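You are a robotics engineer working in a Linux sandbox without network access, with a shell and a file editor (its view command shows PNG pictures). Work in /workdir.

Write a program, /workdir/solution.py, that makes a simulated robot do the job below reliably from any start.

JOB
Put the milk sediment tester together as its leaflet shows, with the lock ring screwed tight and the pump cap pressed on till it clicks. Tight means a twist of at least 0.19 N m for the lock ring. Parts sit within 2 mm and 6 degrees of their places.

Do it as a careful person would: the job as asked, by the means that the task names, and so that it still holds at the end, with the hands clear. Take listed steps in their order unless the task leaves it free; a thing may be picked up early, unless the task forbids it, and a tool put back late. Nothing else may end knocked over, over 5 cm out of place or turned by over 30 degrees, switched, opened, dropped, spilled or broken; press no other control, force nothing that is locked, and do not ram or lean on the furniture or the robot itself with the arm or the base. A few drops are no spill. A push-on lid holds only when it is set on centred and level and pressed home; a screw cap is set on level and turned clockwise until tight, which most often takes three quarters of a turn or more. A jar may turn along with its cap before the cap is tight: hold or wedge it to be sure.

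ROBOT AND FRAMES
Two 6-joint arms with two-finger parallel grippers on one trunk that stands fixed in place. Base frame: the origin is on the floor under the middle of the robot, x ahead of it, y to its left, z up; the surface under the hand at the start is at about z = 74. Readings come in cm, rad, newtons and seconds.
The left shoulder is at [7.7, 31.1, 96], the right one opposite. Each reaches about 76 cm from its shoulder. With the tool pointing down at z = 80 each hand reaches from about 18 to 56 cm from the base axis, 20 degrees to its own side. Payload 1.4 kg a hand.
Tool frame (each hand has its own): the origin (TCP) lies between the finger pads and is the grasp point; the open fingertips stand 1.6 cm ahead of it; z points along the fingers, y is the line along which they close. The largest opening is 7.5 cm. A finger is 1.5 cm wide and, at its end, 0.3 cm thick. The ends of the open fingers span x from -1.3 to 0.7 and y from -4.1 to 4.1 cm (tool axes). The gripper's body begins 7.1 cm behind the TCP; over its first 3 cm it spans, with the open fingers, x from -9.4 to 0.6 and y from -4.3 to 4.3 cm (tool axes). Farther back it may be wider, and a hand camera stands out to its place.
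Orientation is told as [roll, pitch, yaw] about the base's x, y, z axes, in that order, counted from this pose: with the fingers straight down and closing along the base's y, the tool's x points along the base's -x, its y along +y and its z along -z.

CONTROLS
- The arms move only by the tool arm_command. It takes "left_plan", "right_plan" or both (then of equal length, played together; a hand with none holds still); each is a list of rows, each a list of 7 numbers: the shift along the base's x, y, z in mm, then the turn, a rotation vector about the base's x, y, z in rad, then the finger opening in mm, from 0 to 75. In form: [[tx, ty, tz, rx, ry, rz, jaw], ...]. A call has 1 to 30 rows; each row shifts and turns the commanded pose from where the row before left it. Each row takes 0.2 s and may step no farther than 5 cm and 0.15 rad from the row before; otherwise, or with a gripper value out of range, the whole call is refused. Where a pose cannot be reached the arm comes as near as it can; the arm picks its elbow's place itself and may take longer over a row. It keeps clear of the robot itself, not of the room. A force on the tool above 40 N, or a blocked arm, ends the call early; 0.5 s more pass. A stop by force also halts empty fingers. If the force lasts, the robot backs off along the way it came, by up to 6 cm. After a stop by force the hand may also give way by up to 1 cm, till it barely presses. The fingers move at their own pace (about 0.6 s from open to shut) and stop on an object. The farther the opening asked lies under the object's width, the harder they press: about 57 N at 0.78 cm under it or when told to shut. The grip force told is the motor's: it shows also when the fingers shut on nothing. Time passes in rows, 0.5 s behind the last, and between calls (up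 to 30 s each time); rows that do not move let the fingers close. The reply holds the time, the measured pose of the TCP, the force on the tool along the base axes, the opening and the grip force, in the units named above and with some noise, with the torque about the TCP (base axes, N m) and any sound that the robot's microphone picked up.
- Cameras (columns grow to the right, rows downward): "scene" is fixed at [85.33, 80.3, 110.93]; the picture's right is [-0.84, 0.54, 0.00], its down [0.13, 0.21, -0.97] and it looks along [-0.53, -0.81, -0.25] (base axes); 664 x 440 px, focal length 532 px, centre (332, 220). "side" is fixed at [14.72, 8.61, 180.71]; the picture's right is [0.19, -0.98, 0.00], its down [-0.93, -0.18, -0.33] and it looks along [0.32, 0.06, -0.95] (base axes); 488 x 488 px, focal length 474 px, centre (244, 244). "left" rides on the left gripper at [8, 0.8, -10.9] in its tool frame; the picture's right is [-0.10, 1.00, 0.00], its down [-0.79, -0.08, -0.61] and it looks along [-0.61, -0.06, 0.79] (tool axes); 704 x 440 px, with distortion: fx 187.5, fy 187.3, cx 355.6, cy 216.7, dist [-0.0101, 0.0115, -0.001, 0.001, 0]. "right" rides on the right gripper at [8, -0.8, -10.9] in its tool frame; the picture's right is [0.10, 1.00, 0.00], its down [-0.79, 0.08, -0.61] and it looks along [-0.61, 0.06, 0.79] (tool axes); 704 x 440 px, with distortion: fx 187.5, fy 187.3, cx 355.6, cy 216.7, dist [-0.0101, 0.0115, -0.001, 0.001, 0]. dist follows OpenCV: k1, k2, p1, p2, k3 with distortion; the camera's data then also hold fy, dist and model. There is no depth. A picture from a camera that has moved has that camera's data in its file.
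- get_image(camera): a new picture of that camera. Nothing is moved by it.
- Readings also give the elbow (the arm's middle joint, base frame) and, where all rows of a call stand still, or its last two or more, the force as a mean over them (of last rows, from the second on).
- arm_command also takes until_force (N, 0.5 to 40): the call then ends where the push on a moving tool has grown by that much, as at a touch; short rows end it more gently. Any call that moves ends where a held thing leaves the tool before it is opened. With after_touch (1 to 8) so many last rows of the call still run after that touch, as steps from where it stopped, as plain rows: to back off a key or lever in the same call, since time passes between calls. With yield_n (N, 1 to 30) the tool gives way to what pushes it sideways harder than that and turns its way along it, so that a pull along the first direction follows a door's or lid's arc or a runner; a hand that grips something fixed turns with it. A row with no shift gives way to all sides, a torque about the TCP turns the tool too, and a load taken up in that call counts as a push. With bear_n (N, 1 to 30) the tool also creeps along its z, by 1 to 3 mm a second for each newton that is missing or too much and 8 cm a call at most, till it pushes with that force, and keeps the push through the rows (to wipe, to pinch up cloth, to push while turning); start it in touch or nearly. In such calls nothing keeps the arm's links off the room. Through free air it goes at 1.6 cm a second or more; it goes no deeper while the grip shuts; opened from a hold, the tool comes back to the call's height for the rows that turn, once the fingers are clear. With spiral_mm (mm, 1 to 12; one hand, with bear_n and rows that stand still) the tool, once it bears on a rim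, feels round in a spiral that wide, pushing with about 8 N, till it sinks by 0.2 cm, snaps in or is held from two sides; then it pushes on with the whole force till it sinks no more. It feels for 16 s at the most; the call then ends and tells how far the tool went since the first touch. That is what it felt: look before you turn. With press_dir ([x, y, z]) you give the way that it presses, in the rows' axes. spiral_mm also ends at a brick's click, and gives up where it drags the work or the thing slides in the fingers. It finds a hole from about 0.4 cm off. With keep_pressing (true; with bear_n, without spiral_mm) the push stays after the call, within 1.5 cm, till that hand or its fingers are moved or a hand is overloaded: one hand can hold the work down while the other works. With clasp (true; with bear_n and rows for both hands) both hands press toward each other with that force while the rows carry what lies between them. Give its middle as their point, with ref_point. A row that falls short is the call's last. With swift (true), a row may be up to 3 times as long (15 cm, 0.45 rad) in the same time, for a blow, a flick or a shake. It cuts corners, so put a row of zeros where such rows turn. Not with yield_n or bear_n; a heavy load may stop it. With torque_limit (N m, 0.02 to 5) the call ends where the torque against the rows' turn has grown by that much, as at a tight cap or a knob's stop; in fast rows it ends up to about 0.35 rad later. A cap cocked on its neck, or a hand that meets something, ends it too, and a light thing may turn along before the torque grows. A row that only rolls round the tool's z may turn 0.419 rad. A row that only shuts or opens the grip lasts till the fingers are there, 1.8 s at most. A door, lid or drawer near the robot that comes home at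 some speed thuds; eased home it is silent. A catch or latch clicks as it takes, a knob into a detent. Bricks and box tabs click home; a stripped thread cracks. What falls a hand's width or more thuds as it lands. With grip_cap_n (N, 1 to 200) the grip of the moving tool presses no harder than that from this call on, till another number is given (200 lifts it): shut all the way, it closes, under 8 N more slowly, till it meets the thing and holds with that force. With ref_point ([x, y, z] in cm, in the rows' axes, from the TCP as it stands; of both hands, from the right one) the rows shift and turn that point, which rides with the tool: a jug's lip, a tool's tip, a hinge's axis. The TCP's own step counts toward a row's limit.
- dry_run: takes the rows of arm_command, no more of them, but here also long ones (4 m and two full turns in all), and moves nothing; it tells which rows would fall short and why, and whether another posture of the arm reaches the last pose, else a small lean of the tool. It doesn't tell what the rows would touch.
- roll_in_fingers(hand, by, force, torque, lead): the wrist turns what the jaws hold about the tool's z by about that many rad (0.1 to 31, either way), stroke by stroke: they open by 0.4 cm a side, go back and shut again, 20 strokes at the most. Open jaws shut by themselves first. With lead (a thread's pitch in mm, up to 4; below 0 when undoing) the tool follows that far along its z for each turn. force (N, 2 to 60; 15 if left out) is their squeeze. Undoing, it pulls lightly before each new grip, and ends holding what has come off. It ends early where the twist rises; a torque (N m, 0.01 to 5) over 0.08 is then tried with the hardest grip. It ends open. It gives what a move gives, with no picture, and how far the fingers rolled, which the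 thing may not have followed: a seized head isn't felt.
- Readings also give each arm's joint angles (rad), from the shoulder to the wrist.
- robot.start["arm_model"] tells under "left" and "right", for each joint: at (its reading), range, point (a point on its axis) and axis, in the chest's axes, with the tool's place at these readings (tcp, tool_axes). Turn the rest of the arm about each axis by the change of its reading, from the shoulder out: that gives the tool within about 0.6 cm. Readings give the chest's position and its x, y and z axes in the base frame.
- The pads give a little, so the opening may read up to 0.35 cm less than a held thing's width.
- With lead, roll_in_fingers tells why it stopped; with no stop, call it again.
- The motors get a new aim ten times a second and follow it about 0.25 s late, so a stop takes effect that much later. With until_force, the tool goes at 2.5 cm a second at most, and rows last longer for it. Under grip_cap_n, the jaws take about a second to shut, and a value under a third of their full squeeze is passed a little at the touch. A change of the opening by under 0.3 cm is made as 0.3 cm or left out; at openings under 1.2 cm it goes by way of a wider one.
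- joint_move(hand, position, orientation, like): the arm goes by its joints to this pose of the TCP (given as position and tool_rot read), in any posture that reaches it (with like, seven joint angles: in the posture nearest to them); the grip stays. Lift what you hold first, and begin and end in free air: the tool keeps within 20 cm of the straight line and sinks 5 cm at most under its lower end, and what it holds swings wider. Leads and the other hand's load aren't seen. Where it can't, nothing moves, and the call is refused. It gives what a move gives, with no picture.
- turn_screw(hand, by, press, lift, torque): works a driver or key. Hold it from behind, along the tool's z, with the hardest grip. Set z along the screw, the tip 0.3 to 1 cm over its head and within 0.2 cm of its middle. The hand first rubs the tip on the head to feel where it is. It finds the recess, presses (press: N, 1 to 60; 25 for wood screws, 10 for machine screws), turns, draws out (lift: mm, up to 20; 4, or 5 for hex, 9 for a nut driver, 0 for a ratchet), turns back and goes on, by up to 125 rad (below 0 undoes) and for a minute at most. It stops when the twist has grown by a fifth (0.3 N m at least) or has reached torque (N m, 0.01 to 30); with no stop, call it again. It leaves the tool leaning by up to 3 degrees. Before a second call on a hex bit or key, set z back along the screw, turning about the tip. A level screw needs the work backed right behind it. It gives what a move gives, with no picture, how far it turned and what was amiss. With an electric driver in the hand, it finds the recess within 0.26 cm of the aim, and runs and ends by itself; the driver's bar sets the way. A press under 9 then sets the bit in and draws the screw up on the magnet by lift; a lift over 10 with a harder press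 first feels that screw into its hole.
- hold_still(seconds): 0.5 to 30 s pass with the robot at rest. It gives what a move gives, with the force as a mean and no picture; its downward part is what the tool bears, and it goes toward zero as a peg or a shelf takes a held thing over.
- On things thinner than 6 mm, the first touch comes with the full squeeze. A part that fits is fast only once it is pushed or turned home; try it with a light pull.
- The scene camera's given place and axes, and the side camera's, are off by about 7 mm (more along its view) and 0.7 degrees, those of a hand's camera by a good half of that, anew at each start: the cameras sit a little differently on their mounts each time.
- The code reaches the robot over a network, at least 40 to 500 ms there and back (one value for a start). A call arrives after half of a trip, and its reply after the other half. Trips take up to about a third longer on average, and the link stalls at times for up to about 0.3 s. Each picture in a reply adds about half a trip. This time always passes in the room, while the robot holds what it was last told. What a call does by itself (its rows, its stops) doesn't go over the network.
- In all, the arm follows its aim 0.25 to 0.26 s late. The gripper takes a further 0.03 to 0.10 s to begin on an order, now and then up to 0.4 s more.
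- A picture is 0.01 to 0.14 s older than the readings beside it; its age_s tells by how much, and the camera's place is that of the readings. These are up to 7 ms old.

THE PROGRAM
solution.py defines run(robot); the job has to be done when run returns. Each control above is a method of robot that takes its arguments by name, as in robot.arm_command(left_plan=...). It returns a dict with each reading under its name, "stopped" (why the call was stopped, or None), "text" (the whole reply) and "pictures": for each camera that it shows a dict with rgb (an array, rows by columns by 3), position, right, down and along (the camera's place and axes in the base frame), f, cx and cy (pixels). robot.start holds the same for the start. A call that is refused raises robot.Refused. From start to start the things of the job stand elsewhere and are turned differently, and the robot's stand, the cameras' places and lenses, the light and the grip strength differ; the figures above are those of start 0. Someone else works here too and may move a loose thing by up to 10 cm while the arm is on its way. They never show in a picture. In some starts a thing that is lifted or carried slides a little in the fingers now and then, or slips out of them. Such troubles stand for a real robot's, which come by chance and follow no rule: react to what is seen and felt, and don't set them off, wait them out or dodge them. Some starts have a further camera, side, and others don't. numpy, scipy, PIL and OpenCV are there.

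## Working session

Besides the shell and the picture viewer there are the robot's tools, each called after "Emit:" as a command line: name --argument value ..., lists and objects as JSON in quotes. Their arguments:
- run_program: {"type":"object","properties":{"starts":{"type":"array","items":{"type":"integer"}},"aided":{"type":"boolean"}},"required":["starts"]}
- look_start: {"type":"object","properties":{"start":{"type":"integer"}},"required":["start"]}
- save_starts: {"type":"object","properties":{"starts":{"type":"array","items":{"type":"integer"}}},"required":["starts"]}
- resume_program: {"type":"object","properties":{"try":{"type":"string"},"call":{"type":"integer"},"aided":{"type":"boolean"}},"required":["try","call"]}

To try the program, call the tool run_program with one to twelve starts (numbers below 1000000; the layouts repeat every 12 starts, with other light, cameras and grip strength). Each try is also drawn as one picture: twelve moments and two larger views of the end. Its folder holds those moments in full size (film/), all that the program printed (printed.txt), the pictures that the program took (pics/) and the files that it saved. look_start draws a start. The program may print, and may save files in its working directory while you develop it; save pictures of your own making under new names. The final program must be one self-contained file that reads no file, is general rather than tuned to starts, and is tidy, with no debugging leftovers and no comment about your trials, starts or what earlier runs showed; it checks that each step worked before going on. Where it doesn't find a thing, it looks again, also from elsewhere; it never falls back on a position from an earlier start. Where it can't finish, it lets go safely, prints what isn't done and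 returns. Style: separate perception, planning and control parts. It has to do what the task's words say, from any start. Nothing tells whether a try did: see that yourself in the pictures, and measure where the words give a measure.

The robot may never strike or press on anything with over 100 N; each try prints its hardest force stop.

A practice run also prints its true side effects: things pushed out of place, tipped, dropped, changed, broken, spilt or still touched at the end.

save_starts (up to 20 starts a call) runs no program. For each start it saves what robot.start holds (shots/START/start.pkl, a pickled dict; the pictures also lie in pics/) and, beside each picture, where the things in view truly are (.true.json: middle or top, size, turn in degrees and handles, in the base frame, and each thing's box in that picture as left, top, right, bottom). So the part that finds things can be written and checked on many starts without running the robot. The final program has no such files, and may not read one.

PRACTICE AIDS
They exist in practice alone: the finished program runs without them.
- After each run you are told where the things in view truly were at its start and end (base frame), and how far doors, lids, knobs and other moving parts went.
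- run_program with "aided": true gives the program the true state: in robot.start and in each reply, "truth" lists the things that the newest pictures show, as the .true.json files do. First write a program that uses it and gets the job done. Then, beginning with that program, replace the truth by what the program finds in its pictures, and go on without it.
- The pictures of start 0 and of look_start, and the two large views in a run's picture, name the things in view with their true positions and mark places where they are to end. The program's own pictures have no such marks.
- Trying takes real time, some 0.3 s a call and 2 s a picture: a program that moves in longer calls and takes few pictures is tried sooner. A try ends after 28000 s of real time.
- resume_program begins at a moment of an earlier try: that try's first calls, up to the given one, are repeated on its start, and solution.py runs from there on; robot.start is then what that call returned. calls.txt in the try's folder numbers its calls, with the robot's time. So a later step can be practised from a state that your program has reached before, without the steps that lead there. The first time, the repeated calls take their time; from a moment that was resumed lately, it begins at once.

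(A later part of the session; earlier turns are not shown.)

```bash
cd /workdir && cat src/a_head.py src/b_models.py
```

```text
"""Assembles the milk sediment tester with a two-armed robot.

Lengths are in cm and angles in rad, in a frame in which the bench top is level at z = BENCH.

  Models      shapes of the parts, the tester's foot and the gripper
  Perception  self-calibration of the arms, finding the parts, measuring their poses
  Planning    kinematics, clearances, choice of grasps and paths
  Control     guarded moves, picking, fitting, screwing, pressing, and the job's sequence
"""
import collections
import copy
import dataclasses
import functools
import itertools

import cv2
import numpy as np
from scipy.sparse.csgraph import dijkstra
from scipy.spatial import ConvexHull
from scipy.spatial.distance import cdist

BENCH = 74.0
HANDS = ("left", "right")
UP = np.array([0.0, 0.0, 1.0])
TOOL_DOWN = np.diag([-1.0, 1.0, -1.0])
deg = np.radians
norm = np.linalg.norm


def first(pair):
    return pair[0]


def unit(v):
    return v / np.maximum(norm(v, axis=-1, keepdims=True), 1e-12)


def rot(vector):
    return cv2.Rodrigues(np.asarray(vector, float))[0]


def rot_vector(R):
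    v = np.array([R[2, 1] - R[1, 2], R[0, 2] - R[2, 0], R[1, 0] - R[0, 1]]) / 2
    s, c = norm(v), (np.trace(R) - 1) / 2
    if c < -0.99:
        return cv2.Rodrigues(R)[0].ravel()
    return v * (np.arctan2(s, c) / s if s > 1e-9 else 1.0)


def rot_between(a, b):
    """The least rotation that takes the unit vector a to b."""
    v = np.cross(a, b)
    if norm(v) < 1e-9:
        return np.eye(3) if a @ b > 0 else rot(np.pi * unit(np.cross(a, [0.3, 1.0, 0.1])))
    return rot(unit(v) * np.arctan2(norm(v), a @ b))


def angle_between(a, b):
    return np.arctan2(norm(np.cross(a, b)), a @ b)


def orthonormal(M):
    u, _, vt = np.linalg.svd(M)
    return u @ vt


def axis_rot(k, angle):
    """The rotation about axis k (0, 1, 2 for x, y, z), for one angle or an array of them."""
    c, s, i, j = np.cos(angle), np.sin(angle), (k + 1) % 3, (k + 2) % 3
    R = np.zeros(np.shape(angle) + (3, 3))
    R[..., k, k], R[..., i, i], R[..., j, j], R[..., j, i], R[..., i, j] = 1, c, c, s, -s
    return R


def tool_axes(heading, tilt, lean=0.0):
    """Tool axes with the fingers tilted from straight down toward heading, and leaning sideways."""
    return axis_rot(2, heading) @ axis_rot(1, -tilt) @ axis_rot(0, lean) @ TOOL_DOWN


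def heading_of(v):
    return np.arctan2(v[..., 1], v[..., 0])


def level(heading):
    """The horizontal unit vector with this heading."""
    return axis_rot(2, heading)[..., 0]


def wrapped(angle):
    return (angle + np.pi) % (2 * np.pi) - np.pi


def combinations(*values):
    """Every combination of the given values, as one flat array for each of them."""
    return [a.ravel() for a in np.meshgrid(*values, indexing="ij")]


def lattice(reach, step, axes=np.eye(3)):
    ticks = np.arange(-round(reach / step), round(reach / step) + 1) * step
    return np.array(combinations(*[ticks] * len(axes))).T @ np.asarray(axes)


def times(R, v):
    return (R @ np.asarray(v, float)[..., None])[..., 0]


class Pose:
    """A rigid transform, or an array of them."""

    def __init__(self, p=(0, 0, 0), R=np.eye(3)):
        self.p, self.R = np.array(p, float), np.array(R, float)

    def __matmul__(self, other):
        return Pose(self.p + times(self.R, other.p), self.R @ other.R)

    def __getitem__(self, index):
        return Pose(self.p[index], self.R[index])

    @property
    def inverse(self):
        return Pose(-self.p @ self.R, self.R.T)

    @property
    def axis(self):
        return self.R[..., 2]

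    def apply(self, X):
        if self.R.ndim == 2:
            return np.asarray(X) @ self.R.T + self.p
        return X @ self.R.swapaxes(1, 2) + self.p[:, None]

    def local(self, X):
        return (np.asarray(X) - self.p) @ self.R

    def shifted(self, shift):
        return Pose(self.p + shift, self.R)

    def turned(self, R, about):
        return Pose(about + times(R, self.p - about), R @ self.R)

    def stepped(self, step):
        return Pose(self.p + step[:3], rot(step[3:]) @ self.R)

    def minus(self, other):
        """The step (shift, rotation vector) that leads from other to this pose."""
        return np.r_[self.p - other.p, rot_vector(self.R @ other.R.T)]


class Failure(Exception):
    """A step that did not work out."""


class DeadEnd(Exception):
    """A state from which the job can't be finished."""


# ======================================================================================
# Models
# ======================================================================================

STEP, DARK_LINE = 0, 1  # kinds of edges in a picture


def edge_rows(points, tangents, kind=STEP, weight=1.0, label=0):
    """Edge samples as rows of point, tangent, kind, weight and label."""
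    n = len(points)
    return np.c_[points, np.broadcast_to(tangents, (n, 3)), np.tile([kind, weight, label], (n, 1))]


def line_edge(a, b, spacing, **how):
    a, b = np.asarray(a, float), np.asarray(b, float)
    n = max(2, int(norm(b - a) / spacing))
    return edge_rows(a + (b - a) * ((np.arange(n) + 0.5) / n)[:, None], unit(b - a), **how)


def circle_edge(centre, u, v, radius, spacing, **how):
    n = int(np.clip(2 * np.pi * radius / spacing, 10, 120))
    t = (np.arange(n) * 2 * np.pi / n)[:, None]
    return edge_rows(centre + radius * (np.cos(t) * u + np.sin(t) * v), np.cos(t) * v - np.sin(t) * u, **how)


def grazing_normals(eye, point, direction, radius):
    """Normals of a cylinder along its two outlines, as seen from the eye."""
    d = eye - point
    d = d - (d @ direction) * direction
    c = radius / max(norm(d), 1e-9)
    if c >= 1:
        return []
    u = unit(d)
    return [c * u + s * np.sqrt(1 - c * c) * np.cross(direction, u) for s in (1, -1)]


def outside(excess):
    """Signed distance from a box, given how far a point lies beyond each pair of its faces."""
    return norm(excess.clip(min=0), axis=-1) + excess.max(-1).clip(max=0)


class Convex:
    """A convex solid that may hide things from a camera."""

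    def __init__(self, corners):
        self.planes = np.unique(ConvexHull(corners).equations.round(6), axis=0)

    def hides(self, X, eye, margin=0.0):
        start = X @ self.planes[:, :3].T + self.planes[:, 3] - margin
        rate = (eye - X) @ self.planes[:, :3].T
        t = -start / np.where(np.abs(rate) < 1e-9, 1e-9, rate)
        enter = np.where(rate < 0, t, 0).max(1).clip(min=0)
        leave = np.where(rate >= 0, t, 1).min(1).clip(max=1)
        return enter < leave


def box_corners(low, high):
    return np.array(list(itertools.product(*zip(low, high))), float)


class Turned:
    """A body of revolution about its z axis, with its foot at z = 0.

    outline: its opaque cross-section as (r, z) corners; circles: (r, z, weight) of its rims;
    walls: (r, z0, z1, weight) of its outer walls; marks: (r, z) of printed rings; ball: (r, z, half height);
    creases: the share of its weight that a rim keeps where it lies between two visible faces.
    """
    CELL = 0.025

    def __init__(self, outline, circles, walls, marks=(), ball=None, creases=1.0):
        self.outline, self.circles, self.walls = np.array(outline, float), circles, walls
        self.marks, self.ball, self.creases = marks, ball, creases
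        self.radius = self.outline[:, 0].max()
        self.height = max(self.outline[:, 1].max(), max(w[2] for w in walls), sum(ball[1:]) if ball else 0)
        self.drums = [w[:3] for w in walls]
        grid = np.zeros((int(self.height / self.CELL) + 6, int(self.radius / self.CELL) + 6), np.uint8)
        cv2.fillPoly(grid, [np.round(self.outline / self.CELL + [0, 2]).astype(np.int32)], 1)
        if ball:
            r, z, half = (round(size / self.CELL) for size in ball)
            cv2.ellipse(grid, (0, z + 2), (r, half), 0, 0, 360, 1, -1)
        self.solid = cv2.erode(grid, np.ones((3, 3), np.uint8)).astype(bool)

    def hides(self, X, eye):
        centre, reach = UP * self.height / 2, np.hypot(self.radius, self.height / 2)
        ray = unit(eye - X)
        middle = ((centre - X) * ray).sum(1)
        half = np.sqrt((reach ** 2 - ((centre - X) ** 2).sum(1) + middle ** 2).clip(min=0))
        near, far = (middle - half).clip(min=0.06), np.minimum(middle + half, norm(eye - X, axis=1))
        hidden, test = np.zeros(len(X), bool), np.flatnonzero(far > near)
        if len(test):
            t = near[test, None] + (far - near)[test, None] * np.linspace(0, 1, 48) ** 1.5
            P = X[test, None] + t[..., None] * ray[test, None]
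            i = np.round(P[..., 2] / self.CELL + 2).astype(int).clip(0, self.solid.shape[0] - 1)
            j = np.round(np.hypot(P[..., 0], P[..., 1]) / self.CELL).astype(int).clip(0, self.solid.shape[1] - 1)
            hidden[test] = self.solid[i, j].any(1)
        return hidden

    def gap(self, X):
        """Distance of points from the body, taken as solid within its walls."""
        r, z = np.hypot(X[..., 0], X[..., 1]), X[..., 2]
        gaps = [outside(np.stack([r - radius, np.maximum(z0 - z, z - z1)], -1)) for radius, z0, z1 in self.drums]
        if self.ball:
            radius, middle, half_length = self.ball
            gaps.append(np.hypot(r, (np.abs(z - middle) - half_length + radius).clip(min=0)) - radius)
        return np.min(gaps, 0)

    def edges(self, eye, spacing):
        ex, ey = np.eye(3)[:2]
        rows = [circle_edge(UP * z, ex, ey, r, spacing, weight=w, label=k) for k, (r, z, w) in enumerate(self.circles)]
        for rim in rows:
            facing = (eye - rim[:, :3]) * (rim[:, :3] - UP * self.height / 2)
            rim[(facing[:, :2].sum(1) > 0) & (facing[:, 2] > 0), 7] *= self.creases
        rows += [circle_edge(UP * z, ex, ey, r, spacing, kind=DARK_LINE, label=20 + k)
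                 for k, (r, z) in enumerate(self.marks)]
        for k, (r, z0, z1, w) in enumerate(self.walls):
            rows += [line_edge(r * n + UP * z0, r * n + UP * z1, spacing, weight=w, label=40 + k)
                     for n in grazing_normals(eye, np.zeros(3), UP, r)]
        if self.ball:
            sizes, centre = np.array(self.ball)[[0, 0, 2]], UP * self.ball[1]
            toward = (eye - centre) / sizes
            c, R = min(1 / norm(toward), 0.99), sizes[:, None] * rot_between(UP, unit(toward))
            rows.append(circle_edge(centre + c * R[:, 2], R[:, 0], R[:, 1], np.sqrt(1 - c * c), spacing / sizes[0],
                                    label=60))
        rows = np.vstack(rows)
        return rows[~self.hides(rows[:, :3], eye)]


class Block:
    """A box with rounded edges, standing on z = 0, centred on the z axis."""

    def __init__(self, size, rounding, creases, foot=1.0):
        self.half, self.rounding, self.creases, self.foot = np.array(size) / 2, rounding, creases, foot
        self.centre = UP * size[2] / 2
        inner = self.half - 0.3 * rounding - 0.03
        self.solid = Convex(box_corners(self.centre - inner, self.centre + inner))

    def hides(self, X, eye):
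        return self.solid.hides(X, eye)

    def gap(self, X):
        return outside(np.abs(X - self.centre) - self.half)

    def edges(self, eye, spacing):
        rows, core, axes = [], self.half - self.rounding, np.eye(3)
        for k, si, sj in itertools.product(range(3), (1, -1), (1, -1)):
            a, b, along = si * axes[(k + 1) % 3], sj * axes[(k + 2) % 3], axes[k]
            middle = self.centre + (a + b) * core
            normals = [n for n in grazing_normals(eye, middle, along, self.rounding) if n @ a >= 0 and n @ b >= 0]
            weight = self.foot if (a + b)[2] < 0 else 1.0
            label = k + 3 * int((a + b)[2] < 0)
            if not normals and self.creases and min((eye - middle) @ a, (eye - middle) @ b) > 0:
                normals, weight, label = [unit(a + b)], self.creases, label + 6
            for n in normals:
                point, length = middle + self.rounding * n, core[k] - 0.2
                if length > 0.3:
                    rows.append(line_edge(point - length * along, point + length * along, spacing, weight=weight,
                                          label=label))
        return np.vstack(rows) if rows else np.zeros((0, 9))


class Group:
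    """Several shapes, each at its own offset."""

    def __init__(self, *members):
        self.members = [(shape, np.array(offset, float)) for shape, offset in members]

    def hides(self, X, eye, but=None):
        hidden = np.zeros(len(X), bool)
        for k, (shape, offset) in enumerate(self.members):
            if k != but:
                hidden |= shape.hides(X - offset, eye - offset)
        return hidden

    def gap(self, X):
        return np.min([shape.gap(X - offset) for shape, offset in self.members], 0)

    def edges(self, eye, spacing):
        parts = []
        for k, (shape, offset) in enumerate(self.members):
            rows = shape.edges(eye - offset, spacing)
            rows[:, :3] += offset
            rows[:, 8] += 100 * k
            parts.append(rows[~self.hides(rows[:, :3], eye, but=k)])
        return np.vstack(parts)


def tube(inner, outer, height):
    return [(inner, 0), (outer, 0), (outer, height), (inner, height)]


def plain_disc(radius, height, foot, creases):
    return Turned(tube(0, radius, height), [(radius, height, 1), (radius, 0, foot)], [(radius, 0, height, 1)],
                  creases=creases)


# The tester's foot, with x toward the leaflet, and the tray that stands beside it.
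NECK_TOP = 7.0
NECK = Turned(tube(1.6, 2.33, 2.4), [(2.34, 2.4, 1), (1.58, 2.4, 1)], [(2.33, 0.2, 2.2, 0.7)])
FOOT = Group((Block((11.87, 13.8, 0.8), 0.1, 0.25, 0.4), (0, 0, 0)),
             (Block((8.2, 8.2, 3.58), 0.6, 0, 0.7), (0, 0, 0.8)),
             (NECK, (0, 0, 4.6)))
DRAIN = np.array([8.5, 0.0, 0.0])  # where the foot's drain tube runs down into the bench
POST = Turned(tube(0, 1.1, 1.6), [(1.1, 0, 0.3), (1.1, 1.56, 0.2)], [(1.1, 0, 1.6, 0.7)])
CUP = Turned(tube(1.5, 2.0, 1.6), [(2.0, 1.6, 0.5), (1.5, 1.6, 0.5)], [(2.0, 0, 1.6, 0.7)])
TRAY = Group((Block((21, 8.05, 0.65), 0.08, 0.5, 0.7), (0, 0, 0.03)),
             (POST, (-7, 0, 0.6)), (POST, (0, 0, 0.6)), (CUP, (7, 0, 0.6)))
TRAY_BESIDE_FOOT = Pose((-2, 14, 0))
FLAT_TOPS = {FOOT: (0.83, 4.41), TRAY: (0.68, 2.2)}  # the heights at which a loose part may lie on them
LEAFLET_WIDTH = 44

INSERT = Turned([(0.5, 0), (1.55, 0), (1.55, 1.2), (2.25, 1.2), (2.25, 2.3), (1.8, 2.3), (1.8, 1.9), (0.5, 1.9)],
                [(2.24, 2.3, 1), (1.83, 2.27, 0.6), (2.25, 1.2, 1), (1.55, 0.03, 0.7), (0.5, 1.9, 0.5), (0.5, 0, 0.5)],
                [(2.24, 1.2, 2.3, 1), (1.55, 0, 1.2, 1)])
SIEVE = plain_disc(1.73, 1.0, 0.6, 1)
SEAL = Turned(tube(1.8, 2.25, 1.4), [(2.24, 1.36, 1), (1.8, 1.38, 0.7), (2.24, 0.04, 1), (1.8, 0.04, 1)],
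              [(2.25, 0, 1.4, 1)])
PAD = plain_disc(1.675, 0.4, 1, 0.3)
BARREL = Turned([(1.3, 0), (1.65, 0), (1.65, 0.4), (2.25, 0.4), (2.25, 0.8), (1.3, 0.8)],
                [(2.23, 0.8, 1), (1.31, 0.82, 0.8), (2.24, 0.4, 0.7), (1.65, 0, 0.4), (1.85, 10, 0.7)],
                [(2.25, 0.4, 0.8, 1), (1.87, 1.0, 10, 0.6), (1.65, 0, 0.4, 0.3)],
                marks=[(1.88, 4 + 1.5 * k) for k in range(4)])
LOCK = Turned([(2.4, 0), (2.88, 0), (2.88, 4.5), (1.96, 4.5), (1.96, 4.0), (2.4, 4.0)],
              [(2.85, 4.5, 1), (1.95, 4.5, 1), (2.88, 0.03, 1), (2.42, 0, 0.5)], [(2.89, 0, 4.3, 1)],
              marks=[(2.87, 4.0)])
CAP = Turned([(1.95, 0), (2.37, 0), (2.37, 1.9), (0.8, 1.9), (0.8, 3.5), (0, 3.5), (0, 1.2), (1.95, 1.2)],
             [(2.37, 0, 1), (2.37, 1.9, 0.8), (1.97, 0, 0.3)], [(2.37, 0, 1.9, 1)], ball=(2.45, 5.39, 2.73))
COLLAR = plain_disc(2.37, 1.9, 1, 1)  # the black part of the cap


@dataclasses.dataclass
class Grip:
    """How a part is held."""
    width: float
    force: float  # N
    depth: float  # of the part's axis in the fingers
    low: float  # how far down on the part the fingertips reach
    angle: float  # the best one between the fingers and the part's axis, in degrees
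    low_inverted: float = None  # like low, for a part that may come to stand on its head


@dataclasses.dataclass
class Gate:
    """A narrow place on a part's way down: own (a height on the part) passes height on its mate, and depth more."""
    mate: object
    height: float
    depth: float
    play: float = 0.07
    own: float = 0.0


def beads(*knots):
    """Overlapping spheres (x, y, z, r) along a line through the given ones."""
    rows = [np.array(knots[0], float)[None]]
    for a, b in zip(np.array(knots, float), np.array(knots[1:], float)):
        n = int(np.ceil(norm(b[:3] - a[:3]) / (0.35 + 0.6 * (a[3] + b[3]))))
        rows.append(np.linspace(a, b, n + 1)[1:])
    return np.vstack(rows)


class Gripper:
    """The hand at one opening, in its tool frame."""
    CORNER = np.array([0.6, 0.0, 1.6])  # of a fingertip, on the side of the camera
    TIP = np.array([0.55, 0.0, 1.75])  # where the shut fingers touch
    REACH = np.array([(0.92, 0, 1.68), (-0.9, 0, 1.68)])  # the fingertips' corners, with a margin
    # The planes round the space in which the fingers pinch.
    GRASP = np.array([(0, 0, 1, 1.6), (1, 0, 0, 0.6), (-0.77, 0, 0.64, 1.52), (0, 1, 0, 0.4), (0, -1, 0, 0.4)])
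    OUTLINE = ([(0.6, 0.29, 1.5), (0.6, 0.51, 0.3), (0.6, 0.67, -0.7), (0.6, 1.0, -1.7), (0.6, 2.22, -4.6)],
               [(-0.6, 0.02, 1.5), (-1.23, 0.01, 0.8), (-1.98, 0.03, 0), (-4.68, 0.21, -3)],
               [(0.6, 0.06, 1.6), (0.6, 0.18, 1.6)])  # of a finger: its outer edge, its inner edge and its tip
    FINGER = np.vstack([beads((0.48, 0, 1.6, 0.12), (0.3, 0, -0.7, 0.3), (-0.6, 0, -5.6, 1.2), (-8.2, 0, -5.9, 1.2)),
                        beads((0, 0, 1.6, 0.12), (-0.6, 0, 1.6, 0.12), (-2.4, 0, -0.8, 0.3), (-5.6, 0, -4.2, 0.8)),
                        beads((-0.8, 0, 0, 0.25), (-3.0, 0, -4.0, 0.9))])
    BODY = np.vstack([*(beads((-0.9, y, -8.3, 1.5), (-7.9, y, -8.3, 1.5)) for y in (-3, 0, 3)),
                      beads((-4.4, 0, -12, 3), (-4.4, 0, -17, 3)),
                      beads((0, 0, -12, 0.7), (7, 0, -12, 0.7)), [(8.7, 0, -11.8, 1.7)]])

    def __init__(self, opening):
        self.half = h = opening / 2
        tip = box_corners((-0.65, 0, 1.55), (0.6, 0.28, 1.6))
        neck = box_corners((-2.7, 0.05, -0.75), (0.6, 0.68, -0.7))
        root = [(-5.5, 0.2, -3.7), *box_corners((-9.2, 0.2, -7), (0.6, 2.5, -5.2))]
        self.pieces = [Convex((np.array(piece) + (0, h, 0)) * (1, side, 1))
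                       for piece in ([*tip, *neck], [*neck, *root]) for side in (1, -1)]
        self.pieces += [Convex(box_corners((-9.4, -4.6, -9.5), (0.7, 4.6, -5.7))),
                        Convex(box_corners((-7.3, -3, -22), (-1.5, 3, -9)))]
        finger = self.FINGER + np.outer(h + self.FINGER[:, 3], (0, 1, 0, 0))
        self.spheres = np.vstack([finger, finger * (1, -1, 1, 1), self.BODY])
        self.spheres[:, 3] += np.minimum(0.07 * norm(self.spheres[:, [0, 2]] - (0, 1.6), axis=1), 0.8)

    def hides(self, X, eye, margin=0.1):
        return np.any([piece.hides(X, eye, margin) for piece in self.pieces], 0)

    def edges(self, eye, spacing):
        """The fingers' outline as the hand's own camera sees it."""
        lines = [(np.array(line) + (0, self.half, 0)) * (1, side, 1) for line in self.OUTLINE for side in (1, -1)]
        return np.vstack([line_edge(a, b, spacing) for line in lines for a, b in zip(line, line[1:])])


class Arm:
    """Kinematics of one arm: a swivel, three parallel hinges, a sideways hinge and a roll."""
    STIFFNESS = np.array([80, 80, 80, 10, 10, 10.0])  # N m per rad

    def __init__(self, model, chest):
        used = [0, 1, 3, 4, 5, 6]
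        at, point = np.array(model["at"])[used], np.array(model["point"])[used] + chest
        self.limits = np.array(model["range"])[used]
        self.base = point[0] * (1, 1, 0)
        tool = Pose(np.array(model["tcp"]) + chest, orthonormal(np.array(model["tool_axes"]).T))
        wrist = point[5] + ((point[4] - point[5]) @ tool.axis) * tool.axis
        self.wrist_in_tool = tool.local(wrist)
        chain = np.array([((p - self.base) @ level(heading_of(wrist - self.base)), p[2]) for p in (*point[1:4], wrist)])
        self.shoulder, links = chain[0], np.diff(chain, axis=0)
        self.lengths = norm(links, axis=1)
        self.slants = wrapped(np.arctan2(*links.T) - np.cumsum(at[1:4]))

    def joint_points(self, q):
        """Shoulder, elbow, the wrist's hinge and the wrist's middle."""
        angles = np.cumsum(q[..., 1:4], -1) + self.slants
        links = self.lengths[:, None] * np.stack([np.sin(angles), np.cos(angles)], -1)
        chain = self.shoulder + np.concatenate([0 * links[..., :1, :], np.cumsum(links, -2)], -2)
        return self.base + chain[..., :1] * level(q[..., :1]) + chain[..., 1:] * UP

    def hinge_axes(self, q):
        return axis_rot(2, q[..., 0]) @ axis_rot(1, q[..., 1:4].sum(-1) - np.pi)

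    def forward(self, q):
        R = self.hinge_axes(q) @ axis_rot(0, np.pi / 2 - q[..., 4]) @ axis_rot(2, -q[..., 5]) @ TOOL_DOWN
        return Pose(self.joint_points(q)[..., 3, :] - times(R, self.wrist_in_tool), R)

    def inverse(self, pose):
        """Joint angles for the pose, with the elbow up; out of reach they have the arm stretched."""
        wrist = pose.p + times(pose.R, self.wrist_in_tool) - self.base
        swivel = heading_of(wrist)
        M = axis_rot(2, -swivel) @ pose.R @ TOOL_DOWN
        pitch = np.arctan2(M[..., 0, 2], M[..., 2, 2]) + np.pi
        upper, fore, last = self.lengths
        r = np.hypot(wrist[..., 0], wrist[..., 1]) - self.shoulder[0] - last * np.sin(pitch + self.slants[2])
        z = wrist[..., 2] - self.shoulder[1] - last * np.cos(pitch + self.slants[2])
        bend = np.arccos(((r * r + z * z - upper ** 2 - fore ** 2) / (2 * upper * fore)).clip(-1, 1))
        lift = np.arctan2(r, z) - np.arctan2(fore * np.sin(bend), upper + fore * np.cos(bend))
        second, third = lift - self.slants[0], lift + bend - self.slants[1]
        return np.stack([swivel, second, third - second, pitch - third,
                         np.pi / 2 + np.arcsin(M[..., 1, 2].clip(-1, 1)), -np.arctan2(M[..., 1, 0], M[..., 1, 1])], -1)

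    def leeway(self, q):
        """How far the joints are from their nearest limit; the elbow must stay well bent."""
        to_limits = np.minimum(q - self.limits[:, 0], self.limits[:, 1] - q).min(-1)
        return np.minimum(to_limits, 0.5 * (q[..., 2] - deg(28)))

    def axes(self, q):
        """The joints' axes and a point on each."""
        hinge, points = self.hinge_axes(q), self.joint_points(q)
        axes = np.stack([UP + 0 * hinge[..., 0], *[hinge[..., 1]] * 3, -hinge[..., 0], self.forward(q).axis], -2)
        return axes, np.concatenate([self.base + 0 * points[..., :1, :], points, points[..., 3:, :]], -2)

    def jacobian(self, q, point):
        axes, through = self.axes(q)
        return np.vstack([np.cross(axes, point - through).T, axes.T])

    def weight_torques(self, q):
        """Roughly what the arm's own weight asks of each joint, in N m."""
        (axes, at), tool = self.axes(q), self.forward(q)
        masses = [(1.0, at[..., 1:3, :].mean(-2), 1), (1.0, at[..., 2:4, :].mean(-2), 2), (0.4, at[..., 3, :], 2),
                  (0.4, at[..., 4, :], 4), (0.7, tool.p + times(tool.R, (-4, 0, -10)), 5)]
        return sum(0.098 * mass * (np.cross(UP, middle[..., None, :] - at) * axes).sum(-1) * (np.arange(6) <= last)
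                   for mass, middle, last in masses)

    def link_spheres(self, q):
        """Spheres round the forearm and the wrist's motors: their middles and radii."""
        _, elbow, hinge, wrist = np.moveaxis(self.joint_points(q), -2, 0)
        outward = self.hinge_axes(q)[..., 0]
        middles = [elbow + t * (hinge - elbow) for t in (0, 0.25, 0.5, 0.75, 1)]
        middles += [wrist + 3 * outward, wrist + 6 * outward]
        return np.stack(middles, -2), np.array([6, 6, 6, 6, 5.5, 4.2, 4.2])
```

```bash
cd /workdir && ls runs/020_start6 runs/021_start6 runs/032_start6 runs/034_start6 runs/055_start6; for r in 020 021 032 034 055; do echo == $r; tail -15 runs/${r}_start6/printed.txt; done; cat shots/6/pics/000_scene.true.json | head -120
```

```text
runs/020_start6:
calls.txt
film
film.png
pics
printed.txt
r1.pkl
solution.py

runs/021_start6:
calls.txt
f.pkl
film
film.png
pics
printed.txt
solution.py

runs/032_start6:
calls.txt
ck_193.pkl
ck_244.pkl
ck_259.pkl
ck_274.pkl
ck_290.pkl
ck_300.pkl
ck_310.pkl
ck_320.pkl
ck_335.pkl
ck_345.pkl
ck_363.pkl
ck_384.pkl
ck_400.pkl
ck_421.pkl
ck_437.pkl
ck_439.pkl
ck_452.pkl
ck_46.pkl
ck_468.pkl
ck_489.pkl
ck_519.pkl
ck_53.pkl
ck_532.pkl
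ck_62.pkl
film
film.png
im
log.txt
pics
printed.txt
rec.pkl
snaps.pkl
solution.py

runs/034_start6:
calls.txt
film
film.png
im
log.txt
pics
printed.txt
rec.pkl
snaps.pkl
solution.py

runs/055_start6:
pics
== 020
== 021
== 032
[290] seal ring: it is no longer where it was seen
[310] seal ring: it is no longer where it was seen
[335] seal ring: it is no longer where it was seen
[363] seal ring: it slipped out of the fingers
[400] seal ring: it slipped out of the fingers
[437] seal ring: there is no clear way for the arm
[439] seal ring: it slipped out of the fingers
[468] seal ring: it slipped out of the fingers
[519] seal ring: it slipped out of the fingers
[549] seal ring: there is no clear way for the arm
[550] while withdrawing: it slipped out of the fingers
[551] while withdrawing: it slipped out of the fingers
[551] Not done: seal ring, filter pad, tester barrel, lock ring, pump cap
[551] TRUE off drai [0 0 0] siev [1 1 0] seal [ 86 -12 -81] filt [-90 140 -65] test [-107  -62  -91] lock [-148   18  -61] pump [ -17 -158 -197]
[551] END real 398s cpu 95s stack 2
== 034
[261] gripped ring [8.57 0.59 0.74] 0 tool [8.39 0.78 2.01] F [2.1 0.9 0.2] open 4.44
[263] slide 0 None ring [8.97 0.69 0.74] 0 tool [8.72 0.87 2.04] F [-3.3 -1.2 -0.4] open 4.44
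[265] slide 1 None ring [9.37 0.79 0.74] 0 tool [9.22 0.89 2.04] F [-4.2 -1.6 -0.8] open 4.44
[267] slide 2 None ring [9.47 0.69 0.74] 1 tool [9.33 0.8  2.03] F [-4.6 -1.6  1.1] open 4.44
[269] slide 3 None ring [9.47 0.69 0.74] 1 tool [9.41 0.77 2.06] F [-6.2 -0.8  0.2] open 4.4
[271] slide 4 None ring [9.47 0.69 0.74] 1 tool [9.46 0.75 2.06] F [-6.6 -1.5  1.5] open 4.4
[273] slide 5 None ring [9.57 0.69 0.74] 1 tool [9.49 0.73 2.03] F [-6.2 -0.8  2.1] open 4.4
[275] slide 6 None ring [9.57 0.69 0.74] 1 tool [9.53 0.73 2.03] F [-7.4 -0.4  2.5] open 4.4
[277] slide 7 None ring [9.57 0.69 0.74] 1 tool [9.58 0.73 2.02] F [-8.3 -1.4  2.9] open 4.4
[279] slide 8 None ring [9.57 0.69 0.74] 1 tool [9.63 0.72 2.02] F [-13.6  -2.7   5.9] open 4.4
[279] TRUE off drai [0 0 0] siev [1 1 0] seal [ 96   8 -81] filt [-90 140 -65] test [-107  -62  -91] lock [-148   18  -61] pump [ -17 -158 -197]
[279] END real 27s cpu 3s stack 2
== 055
{"time_s": 0.0, "things": [{"name": "drain insert", "centre": [52.3, 13.5, 75.1], "size": [4.5, 4.5, 2.3], "yaw": -99.0, "tilt": 0, "foot_top_z": [74.0, 76.3], "box": [328, 255, 353, 273]}, {"name": "sieve disc", "centre": [45.1, -0.7, 76.7], "size": [3.5, 3.5, 1.0], "yaw": -91.0, "tilt": 0, "foot_top_z": [76.2, 77.2], "box": [316, 279, 338, 292]}, {"name": "seal ring", "centre": [55.6, -14.2, 74.7], "size": [4.5, 4.5, 1.4], "yaw": -24.0, "tilt": 0, "foot_top_z": [74.0, 75.4], "box": [409, 311, 441, 332]}, {"name": "filter pad", "centre": [38.0, -1.0, 76.4], "size": [3.4, 3.4, 0.4], "yaw": -90.0, "tilt": 0, "foot_top_z": [76.2, 76.6], "box": [273, 288, 295, 298]}, {"name": "tester barrel", "centre": [36.3, -21.2, 79.0], "size": [4.5, 4.5, 10.0], "yaw": -103.0, "tilt": 0, "foot_top_z": [74.0, 84.0], "box": [291, 286, 328, 374]}, {"name": "lock ring", "centre":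 [32.2, -13.2, 76.2], "size": [5.8, 5.8, 4.5], "yaw": 24.0, "tilt": 0, "foot_top_z": [74.0, 78.5], "box": [241, 306, 286, 355]}, {"name": "pump cap", "centre": [45.3, -30.8, 76.4], "size": [4.9, 4.9, 8.1], "yaw": -64.0, "tilt": 89, "foot_top_z": [73.9, 78.9], "box": [377, 348, 452, 409]}, {"name": "test sample", "centre": [34.0, 36.0, 78.0], "size": [4.1, 4.1, 8.0], "yaw": -90.0, "tilt": 0, "foot_top_z": [74.0, 82.0], "box": [212, 208, 232, 249]}, {"name": "test sample", "centre": [34.0, 43.5, 78.0], "size": [4.1, 4.1, 8.0], "yaw": -90.0, "tilt": 0, "foot_top_z": [74.0, 82.0], "box": [207, 201, 227, 239]}, {"name": "test sample", "centre": [34.0, 28.5, 78.0], "size": [4.1, 4.1, 8.0], "yaw": -90.0, "tilt": 0, "foot_top_z": [74.0, 82.0], "box": [217, 215, 238, 259]}, {"name": "test sample", "centre": [41.5, 36.0, 78.0], "size": [4.1, 4.1, 8.0], "yaw": -90.0, "tilt": 0, "foot_top_z": [74.0, 82.0], "box": [248, 205, 268, 246]}, {"name": "test sample", "centre": [41.5, 43.5, 78.0], "size": [4.1, 4.1, 8.0], "yaw": -90.0, "tilt": 0, "foot_top_z": [74.0, 82.0], "box": [242, 199, 260, 237]}, {"name": "test sample", "centre": [41.5, 28.5, 78.0], "size": [4.1, 4.1, 8.0], "yaw": -90.0, "tilt": 0, "foot_top_z": [74.0, 82.0], "box": [255, 213, 276, 256]}, {"name": "test sample", "centre": [49.0, 43.5, 78.0], "size": [4.1, 4.1, 8.0], "yaw": -90.0, "tilt": 0, "foot_top_z": [74.0, 82.0], "box": [275, 197, 293, 234]}, {"name": "test sample", "centre": [49.0, 28.5, 78.0], "size": [4.1, 4.1, 8.0], "yaw": -90.0, "tilt": 0, "foot_top_z": [74.0, 82.0], "box": [291, 211, 312, 252]}, {"name": "test sample", "centre": [56.5, 36.0, 78.0], "size": [4.1, 4.1, 8.0], "yaw": -90.0, "tilt": 0, "foot_top_z": [74.0, 82.0], "box": [316, 201, 335, 240]}]}tail: cannot open 'runs/055_start6/printed.txt' for reading: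 No such file or directory
```

```bash
cd /workdir && cat src/h_job.py
```

```text
# ======================================================================================
# Control: the job
# ======================================================================================

class Assembler:
    # Poses from which the left hand takes in the bench: x, y, z, heading, tilt, lean. The right one mirrors them.
    SURVEY = [(31, 29, 96, 15, 10, 0), (37, 27, 92, -20, 28, -15), (36, 15, 92, 25, 15, 10),
              (33, 6, 94, -10, 16, 0), (37, 9, 93, -55, 30, 15), (30, 18, 99, -20, 35, -10)]
    PARKED = (29, 33, 99, 0, 12, 0)
    # Points, in the foot's frame, round which to look for a part that is lost.
    REGIONS = [(-8, 0, 1), (-3, -20, 1), (-3, 20, 1), (8, -10, 1), (8, 10, 1), (-14, -14, 1), (-14, 14, 1),
               (4, -33, 1), (4, 31, 1), (-12, -40, 1), (-12, 34, 1)]
    PATIENCE = 20  # steps for one part
    TWIST = 0.45  # N m beyond the joints' friction: well over the 0.19 that is asked for

    def __init__(self, robot):
        self.link, self.place = Link(robot), WorkPlace()
        self.hands = left, right = [Hand(self.link, name) for name in HANDS]
        left.other, right.other = right, left
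        self.views = []  # taken since anything was last moved
        self.futile_searches = 0
        self.random = np.random.default_rng(0)  # varies the viewpoints of repeated searches

    # ---- moving about

    def space(self, hand, other_joints=None):
        """The room for a hand; it stays over the height of any part whose place is unknown."""
        unknown = [max(part.shape.height, 2 * part.shape.radius) for part in self.place.parts if part.pose is None]
        other = ArmBulk(hand.other, hand.other.joints if other_joints is None else other_joints)
        floor = BENCH + max([0, *unknown])
        return Space(hand, [*obstacles(self.place, hand.load), other], hand.opening, hand.load, floor)

    def travel(self, hand, goal):
        if isinstance(goal, Pose):
            goal = hand.errors.readings_for(goal)
        if np.abs(goal - hand.joints).max() < 0.03:
            return
        for joints in plan_route(self.space(hand), hand.joints, goal):
            hand.move([joints])
            if norm(hand.pose.p - hand.errors.tool(joints).p) > 1.0:
                hand.move([joints])
            if norm(hand.pose.p - hand.errors.tool(joints).p) > 2.0:
                raise Failure(f"the {hand.name} arm did not get where it was sent")

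    def take_station(self, hand, station):
        x, y, z, heading, tilt, lean = station
        axes = tool_axes(deg(hand.side * heading), deg(tilt), deg(hand.side * lean))
        self.travel(hand, Pose((x, hand.side * y, z), axes))

    def park(self, hand):
        self.take_station(hand, self.PARKED)

    def look(self, hand):
        self.link.rest()
        return hand.view()

    # ---- finding things

    def survey(self):
        for hand in self.hands:
            hand.calibrate_camera()
            self.park(hand)
        for shift in ((0, 0, 0), (3, -4, 3)):
            for hand in self.hands:
                for station in self.SURVEY:
                    self.take_station(hand, np.add(station, (*shift, 0, 0, 0)))
                    self.views.append(self.look(hand))
                self.park(hand)
            if self.place.calibrate(self.views):
                break
        else:
            raise Failure("the tester's foot was not found")
        for part in sorted(self.place.parts, key=lambda part: -part.clarity):
            if part.shape is SIEVE:  # it has no colour of its own, and needs a closer look
                part.last_seen = self.place.sieve_post
            else:
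                self.place.search(part, self.views)

    def lose(self, *parts):
        for part in parts:
            self.place.lose(part)
        self.views = []

    def look_at(self, point, elevations):
        """Take in the surroundings of a point with each hand that can."""
        for hand in self.hands:
            self.park(hand.other)
            hand.set_jaw(hand.SLIM)
            try:
                probe = hand.view(hand.first_shot[0])
                joints = plan_viewpoint(self.space(hand), probe, point + lattice(2, 2), self.place.things,
                                        [18, 22, 26, 32, 40], elevations)
            except Failure:
                continue
            self.travel(hand, joints)
            self.views.append(self.look(hand))
            self.place.locate(self.views[-1:], learn=True)
            for part in self.place.missing(self.views[-1]):
                self.place.lose(part)

    def seek(self, part):
        """Find a part: look where it is suspected, else all over the work place."""
        place, visited, suspect = self.place, [], part.last_seen
        if part is place.next_part and place.is_near_tester(suspect):
            self.views = []
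            self.look_at(place.seat_of(part).p + UP, [40, 55, 30])
            if len(self.views) > 1 and self.take_stock(part, self.views) is None or part.pose is not None:
                return

        def is_new(spot):
            return all(norm(spot - point) > 4 for point in visited)

        regions = list(place.foot.pose.apply(np.add(self.REGIONS, self.random.uniform(-2, 2, 3) * (1, 1, 0))))
        while part.pose is None:
            if suspect is None:
                if not regions:
                    self.futile_searches += 1
                    raise (Failure if self.futile_searches < 2 else DeadEnd)(f"the {part.name} was not found")
                suspect = regions.pop(0)
            visited.append(suspect)
            self.look_at(suspect, [68, 55, 42, 30])
            found = place.search(part, self.views[-14:], max(0.73 - 0.03 * len(visited), 0.62))
            leads = [pose.p + part.heart(pose.axis) for merit, pose in found if merit > 0.45 and len(visited) < 12]
            suspect = next(filter(is_new, leads), None)
            if leads and is_new(leads[0]) and found[0][0] < 0.9:
                part.pose = None  # a fair match that was seen only from afar needs a closer look

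    # ---- picking and setting down

    def take_hold(self, part, transfer, force):
        hand, planned = transfer.hand, part.pose
        self.park(hand.other)
        grasp = planned @ transfer.hold
        hand.tried.append(grasp)
        hand.set_jaw(transfer.opening)
        self.travel(hand, grasp.shifted(6 * way_out(grasp)))
        for distance, reach in ((2.5, 1.5), (0.0, 0.6), (0.0, 0.3), (0.0, 0.3), (0.0, 0.3)):
            view = self.look(hand)
            gone = [] if self.place.track(part, [view], reach, learn=reach > 0.5) else [part]
            gone += [other for other in self.place.missing(view) if distance and other is not part]
            if gone:
                self.lose(*gone)
                self.back_off(hand, 6)
                raise Failure(f"the {gone[0].name} is no longer where it was seen")
            if norm(part.pose.p - planned.p) > 1.2 or angle_between(part.pose.axis, planned.axis) > deg(10):
                self.back_off(hand, 6)
                raise Failure("it lies otherwise than it seemed")
            grasp = part.pose @ transfer.hold
            miss = grasp.shifted(distance * way_out(grasp)).minus(view.tool)
            tolerance = np.array([0.12, 0.12, np.clip(0.08 * part.shape.height, 0.05, 0.15)]) + 0.1 * distance
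            if (np.abs(miss[:3]) < tolerance + 0.04).all():
                break
            hand.settle(hand.pose.stepped(miss), tolerance)
        self.views, hand.load = [], part
        part.in_hand, part.doubt = hand.pose.inverse @ part.pose, 0.6
        hand.shut(force)
        if not hand.holds(part) or hand.holds_by_tips(part):
            self.drop_hold(hand)
            # The next hold reaches farther down its side.
            part.grip.low = max(part.grip.low - 0.08, min(part.grip.low, 0.05))
            raise Failure("the fingers missed it")

    def pick(self, part, transfer):
        self.take_hold(part, transfer, part.grip.force)
        transfer.hand.glide(transfer.hand.pose.shifted(3 * UP))
        self.measure_held(transfer.hand, [transfer.hand])

    def measure_held(self, hand, lookers):
        views = [looker.view() for looker in lookers]
        if not self.place.track_held(hand.load, views):
            raise Failure("it is not in the fingers as it should be")
        if hand.holds_by_tips(hand.load):
            raise Failure("it has slid out to the fingertips")
        return views[0].tool

    def back_off(self, hand, distance):
        hand.shift(UP)  # takes up the joints' friction, which would keep the hand down while it begins to move sideways
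        hand.glide(hand.pose.shifted(distance * way_out(hand.pose)), 1.5)

    def let_go(self, hand, distance=4, opening=1.3):
        part, hand.load = hand.load, None
        part.pose = hand.pose @ part.in_hand
        hand.set_jaw(max(hand.opening, part.grip.width) + opening)
        self.back_off(hand, distance)

    def drop_hold(self, hand):
        """Open a hand that has lost or missed its part."""
        part = hand.load
        self.let_go(hand)
        self.lose(part)
        part.last_seen[2] = BENCH + 1.5

    def setting(self, hand, goals, rise):
        space = Space(hand, obstacles(self.place, hand.load), hand.load.grip.width + 1.3)
        hand.tried.append(plan_setting(space, hand, hand.load, goals, rise))
        return hand.tried[-1]

    def set_down(self, hand, goals):
        """Lay the held part on the bench."""
        part = hand.load
        self.park(hand.other)
        end = self.setting(hand, goals, 3)
        self.travel(hand, end.shifted(3 * UP))
        for height in (0.6, -0.1):
            view = hand.view()
            self.place.track_held(part, [view])
            room = min(lowest(Body(part.shape, end @ part.in_hand)) - BENCH,
                       Space(hand, [], hand.opening).over_floor(end) + 0.1)
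            hand.glide(hand.pose.stepped(end.shifted(UP * (height - room)).minus(view.tool)))
        self.let_go(hand)

    # ---- fitting

    def bring_over(self, hand):
        """Carry the held part over its seat and have the other hand watch from the side. Gives the tool's axes."""
        part, watcher = hand.load, hand.other
        rise = entry_rise(self.place, part)
        end = self.setting(hand, [self.place.seat_of(part)], rise)
        self.travel(hand, end.shifted(rise * UP))
        part.pose = hand.pose @ part.in_hand
        watcher.set_jaw(watcher.SLIM)
        sweep = [hand.errors.readings_for(end.shifted(shift)) for shift in access(end, rise)]
        heights = part.seat, part.seat + rise - 2
        targets = self.place.foot.pose.apply([2.3 * level(k) + UP * z for k in range(6) for z in heights])
        loose = [thing for thing in self.place.parts
                 if thing is not part and thing not in self.place.stack and thing.pose is not None]
        joints = plan_viewpoint(self.space(watcher, sweep), watcher.view(watcher.first_shot[0]), targets, loose,
                                [18, 21, 24, 28], [24, 14, 35], heading_of(end.R[:, 1]) - np.pi / 2)
        self.travel(watcher, joints)
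        views = [self.look(watcher), hand.view()]
        self.place.locate(views, learn=True)
        self.place.check_stack(views)
        return end.R

    def offset_from(self, hand, gate):
        """Measure, with both cameras, how the held part stands to a gate. Gives the tool's pose and the offset."""
        tool = self.measure_held(hand, [hand, hand.other])
        return tool, hand.load.pose.apply(UP * gate.own) - self.place.middle_of(gate)

    def line_up(self, hand, gate, axes):
        """Bring the held part upright and nearly in line over a gate. Gives the tool's axes and the offset."""
        part = hand.load
        tilt = deg(1.8 if part.shape.height > 3 else 3)
        for _ in range(6):
            tool, offset = self.offset_from(hand, gate)
            if angle_between(axes @ part.in_hand.axis, UP) > tilt / 2:
                axes = rot_between(axes @ part.in_hand.axis, UP) @ axes
            if norm(offset[:2]) < 0.3 and offset[2] > 0.3 and angle_between(part.pose.axis, UP) < tilt:
                return axes, offset
            over = self.place.middle_of(gate) + UP * max(offset[2], 1.0)
            goal = Pose(over - axes @ part.in_hand.apply(UP * gate.own), axes)
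            hand.settle(hand.pose.stepped(goal.minus(tool)), (0.15, 0.15, 0.3))
        raise Failure("it can't be lined up")

    def pass_gate(self, hand, gate, axes):
        """Lower the held part through a gate, and try again until it is through."""
        part = hand.load
        for attempt in range(8):
            axes, offset = self.line_up(hand, gate, axes)
            # Fingertips that open inside the seal would throw it off; on the insert's rim they do no harm.
            full = min(gate.depth, part.room_under_fingers - {PAD: 0.13, SIEVE: 0}.get(part.shape, -np.inf))
            for depth in (min(-0.45, full - 0.25), full):
                if offset[2] > 0.15 - depth:
                    point = part.in_hand.apply(UP * gate.own)
                    hand.sink(point, hand.pose.apply(point) - offset, depth, gate.play)
                    offset = self.offset_from(hand, gate)[1]
            centred = norm(offset[:2]) < 0.08 + 0.01 * attempt
            if offset[2] < -max(0.5 * full, 0.12) or centred and offset[2] < 0.15 - full:
                return axes, offset
            hand.lift(max(0.35 - offset[2] + part.shape.radius * norm(part.pose.axis[:2]), 0.2))
        raise Failure("it does not go in")

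    def centre(self, hand, gate, axes, offset):
        """Use the play of a part that is through its gate to bring it to the middle."""
        home = UP * min(offset[2], -gate.depth)
        for _ in range(3):
            if norm(offset[:2]) > 0.08 and offset[2] < -0.1:
                hand.settle(hand.pose.shifted(home - offset), (0.04, 0.04, 0.15))
                offset = self.offset_from(hand, gate)[1]
        if offset[2] > -0.1:  # it has ridden up on the rim
            self.pass_gate(hand, gate, axes)

    def take_stock(self, part, views):
        """See how a part has come to sit on the stack, and count it in if all is well. Else gives the fault."""
        merit = self.place.inspect(part, views)
        if merit < 0.55:
            self.place.lose(part)
        if part.shape in (SIEVE, SEAL, PAD):  # the light part under it may have been knocked away
            self.place.check_stack(views)
        fault = "it is not on the tester" if part.pose is None else self.place.fault_of(part)
        if fault is None:
            self.place.add_to_stack(part)
        return fault

    def fit_in(self, hand):
        part, axes = hand.load, self.bring_over(hand)
        for gate in part.gates:
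            axes, offset = self.pass_gate(hand, gate, axes)
        if part.shape in (SEAL, BARREL):  # the lock ring has to pass over them
            self.centre(hand, gate, axes, offset)
        # Opened wider from the pad, the fingertips would drag the seal.
        self.let_go(hand, opening=0.35 if part.shape is PAD else 1.3)
        view = self.look(hand)
        fault = self.take_stock(part, [view, hand.other.view()])
        self.lose(*(other for other in self.place.missing(view) if other is not part))
        if fault:
            raise Failure(fault)

    def tamp(self, pad):
        """With the shut fingertips, press a lodged pad down lightly on its high side and draw it to the middle."""
        offset, slope = (pad.pose.p - self.place.foot.pose.p) * (1, 1, 0), pad.pose.axis * (1, 1, 0)
        spot = self.place.seat_of(pad).p + offset + UP * pad.shape.height - slope * min(8, 0.7 / (norm(slope) + 1e-6))
        hand, tool = plan_touch(self.place, pad, spot, self.hands)
        self.park(hand.other)
        hand.shut(5)
        self.travel(hand, tool.shifted(2.5 * UP))
        self.place.locate([self.look(hand)])
        hand.sink(Gripper.TIP, spot, 0.3, 0.1)
        easy, goal = hand.strain, hand.pose.shifted(-offset)
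        hand.shift(-0.3 * UP)
        hand.settle(goal, (0.06, 0.06, 0.5))
        hand.shift(easy - hand.strain + 0.3 * UP)
        hand.shift(0.6 * UP)
        hand.glide(hand.pose.shifted(4 * UP))
        if norm(slope) > 0.05:  # in coming down flat it tends to slide against the seal
            pad.tolerance = 0.1
        self.lose(pad)

    # ---- fastening

    def wind_up(self, hand, arc, axis_point, twist):
        """Follow an arc in small steps until the twist, measured at rest, is reached; tells whether it was."""
        for leg in zip(arc, arc[1:]):
            if hand.command(hand.steps(np.array(leg), 1.5) + [STILL] * 3):
                break
            if hand.twist(axis_point) > twist:
                return True
        return False

    def screw(self, ring):
        """Turn the ring clockwise, stroke by stroke, until it is down and tight."""
        hand, stroke = plan_strokes(self.place, ring, self.hands)
        self.park(hand.other)
        hand.set_jaw(7.5)
        start = stroke[0].shifted(UP * (ring.pose.p[2] - BENCH))
        self.travel(hand, start.shifted(6 * way_out(start)))
        snug = False
        for count in range(round(500 / len(stroke.p))):
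            view, friction = self.look(hand), min(abs(hand.twist(ring.pose.p)), 0.25)
            self.place.locate([view])
            self.place.register([view], [ring.believe((0.03, 0.03, 0.2), 0.01)], learn=count == 0)
            height = ring.pose.p[2] - self.place.foot.pose.p[2]
            hand.settle(hand.pose.stepped(stroke[0].shifted(UP * height).minus(view.tool)), (0.12, 0.12, 0.2))
            arc = hand.errors.readings_for(stroke.shifted(UP * (height - 0.1)))
            hand.shut(30)
            if not hand.holds(ring):
                break
            if not snug and height > ring.seat + 0.04:
                snug = bool(hand.command(hand.steps(arc, 1.5), torque_limit=self.TWIST))
            else:
                snug, ring.to_fasten = False, not self.wind_up(hand, arc, ring.pose.p, self.TWIST + friction)
            hand.set_jaw(7.5)
            if not ring.to_fasten:
                break
            hand.move(arc[norm(arc - hand.joints, axis=1).argmin()::-1], 2.0)
        hand.set_jaw(7.5)
        self.back_off(hand, 6)
        if ring.to_fasten or height > ring.seat + 0.3:
            ring.to_fasten = True
            self.lose(ring)
            raise Failure("it is not down and tight")

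    def press(self, cap):
        """Take the cap by its collar and push it straight down until it clicks, by setting the command beyond it."""
        transfer = plan_press(self.place, cap, self.hands)
        self.take_hold(cap, transfer, 40)
        hand, heard, force = transfer.hand, len(self.link.sounds), 0
        joints = hand.joints
        give = -0.01 * hand.arm.jacobian(joints + hand.errors.values[:6], cap.pose.p)[2] / hand.arm.STIFFNESS
        for push in range(7, 29, 3):
            stopped = hand.command(hand.steps(joints + np.outer([force, push], give), 0.8) + [STILL] * 3)
            force = 0 if stopped else push
            if stopped or len(self.link.sounds) > heard:
                break
        if force:
            hand.command(hand.steps(joints + np.outer([force, 0], give), 1.5) + [STILL] * 2)
        self.let_go(hand, 7)
        cap.to_fasten = not any("snap" in sound or "click" in sound for sound in self.link.sounds[heard:])
        if cap.to_fasten:
            self.lose(cap)
            raise Failure("it did not click")

    # ---- the sequence

    def put_away(self, hand):
        """Lift the held part clear and lay it on the bench: squarely if that can be done, else as it is held."""
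        part, place = hand.load, self.place
        part.pose = hand.pose @ part.in_hand
        offset = part.pose.p - place.seat_of(part).p
        at_tester = norm(offset[:2]) < 3
        hand.glide(hand.pose.shifted(UP * max(3, at_tester * (entry_rise(place, part) - offset[2]))))
        goals = list(stages(place, part, [hand]))
        try:
            self.set_down(hand, goals)
        except Failure:
            if hand.load is None or not hand.holds(part):
                raise
            self.set_down(hand, [on_bench(part.shape, goal.p, part.pose.axis) for goal in goals])
        if at_tester and place.stack:
            self.lose(place.stack[-1])

    def free_hands(self):
        """Lay down what a hand still holds, and note what one has lost."""
        for hand in self.hands:
            part = hand.load
            if part is not None and hand.holds(part):
                self.put_away(hand)
            elif part is not None:
                self.drop_hold(hand)

    def advance(self):
        """Take the next step, from whatever state the work is in."""
        self.free_hands()
        lost, part = [part for part in self.place.parts if part.pose is None], self.place.next_part
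        if lost:
            self.seek(lost[0])
        elif part in self.place.stack:
            (self.screw if part.shape is LOCK else self.press)(part)
        elif self.place.is_lodged(part):
            self.tamp(part)
        elif self.place.is_caught(part):
            raise DeadEnd(f"the {part.name} lies threaded on the drain tube, and can't be taken off it without force")
        else:
            part, transfer = plan_transfer(self.place, self.hands)
            if not np.isfinite(transfer.cost):
                self.place.widen_for(part)
                self.lose(part)
                raise Failure("there is no way to take hold of it")
            self.pick(part, transfer)
            if transfer.stage is None:
                self.fit_in(transfer.hand)
            else:
                self.set_down(transfer.hand, [transfer.stage])

    def assemble(self):
        attempts = collections.Counter()
        while (part := self.place.next_part) is not None and attempts[part] < self.PATIENCE:
            attempts[part] += 1
            try:
                self.advance()
            except DeadEnd:
                raise
            except Exception as failure:  # whatever went wrong, the next step goes by what is seen and felt then
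                print(f"{part.name}: {failure}")
            if part is not self.place.next_part:
                for hand in self.hands:
                    hand.tried.clear()

    def withdraw(self):
        for action in (self.free_hands, *(functools.partial(self.park, hand) for hand in self.hands * 2)):
            try:
                action()
            except Exception as failure:
                print(f"while withdrawing: {failure}")

    def run(self):
        try:
            self.survey()
            self.assemble()
        except Exception as failure:
            print(failure)
        self.withdraw()
        undone = [part.name for part in self.place.parts if part not in self.place.stack or part.to_fasten]
        print("Not done: " + ", ".join(undone) if undone else "The tester is assembled.")


def run(robot):
    Assembler(robot).run()
```

Emit:
look_start --start 6

```text
time: 0.0
left_position: [29.71, 40.1, 98.34]
left_tool_rot: [0.007, 0.007, 0.0]
left_wrist_force: [-0.2, 0.0, -1.0]
left_ft_torque: [0.03, -0.03, -0.03]
left_opening: 7.52
left_finger_force: 0.1
left_joint angles: [-0.34, 0.105, 0.0, 1.703, 1.339, 1.58, -0.34]
left_elbow: [10.5, 31.6, 122.3]
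right_position: [31.92, -29.48, 98.23]
right_tool_rot: [0.002, -0.002, 0.012]
right_wrist_force: [-0.4, 0.7, 0.3]
right_ft_torque: [0.01, -0.02, 0.02]
right_opening: 7.52
right_finger_force: 0.0
right_joint angles: [0.017, 0.117, 0.0, 1.693, 1.33, 1.569, 0.005]
right_elbow: [11.1, -29.89, 122.2]
chest position: [0.0, 0.01, 95.99]
chest axes: [[1.0, 0.0, 0.0], [0.0, 1.0, 0.0], [0.0, 0.0, 1.0]]
pictures: runs/067_start6/pics/000_scene.png, runs/067_start6/pics/000_right.png, runs/067_start6/pics/000_left.png, runs/067_start6/pics/000_side.png
```

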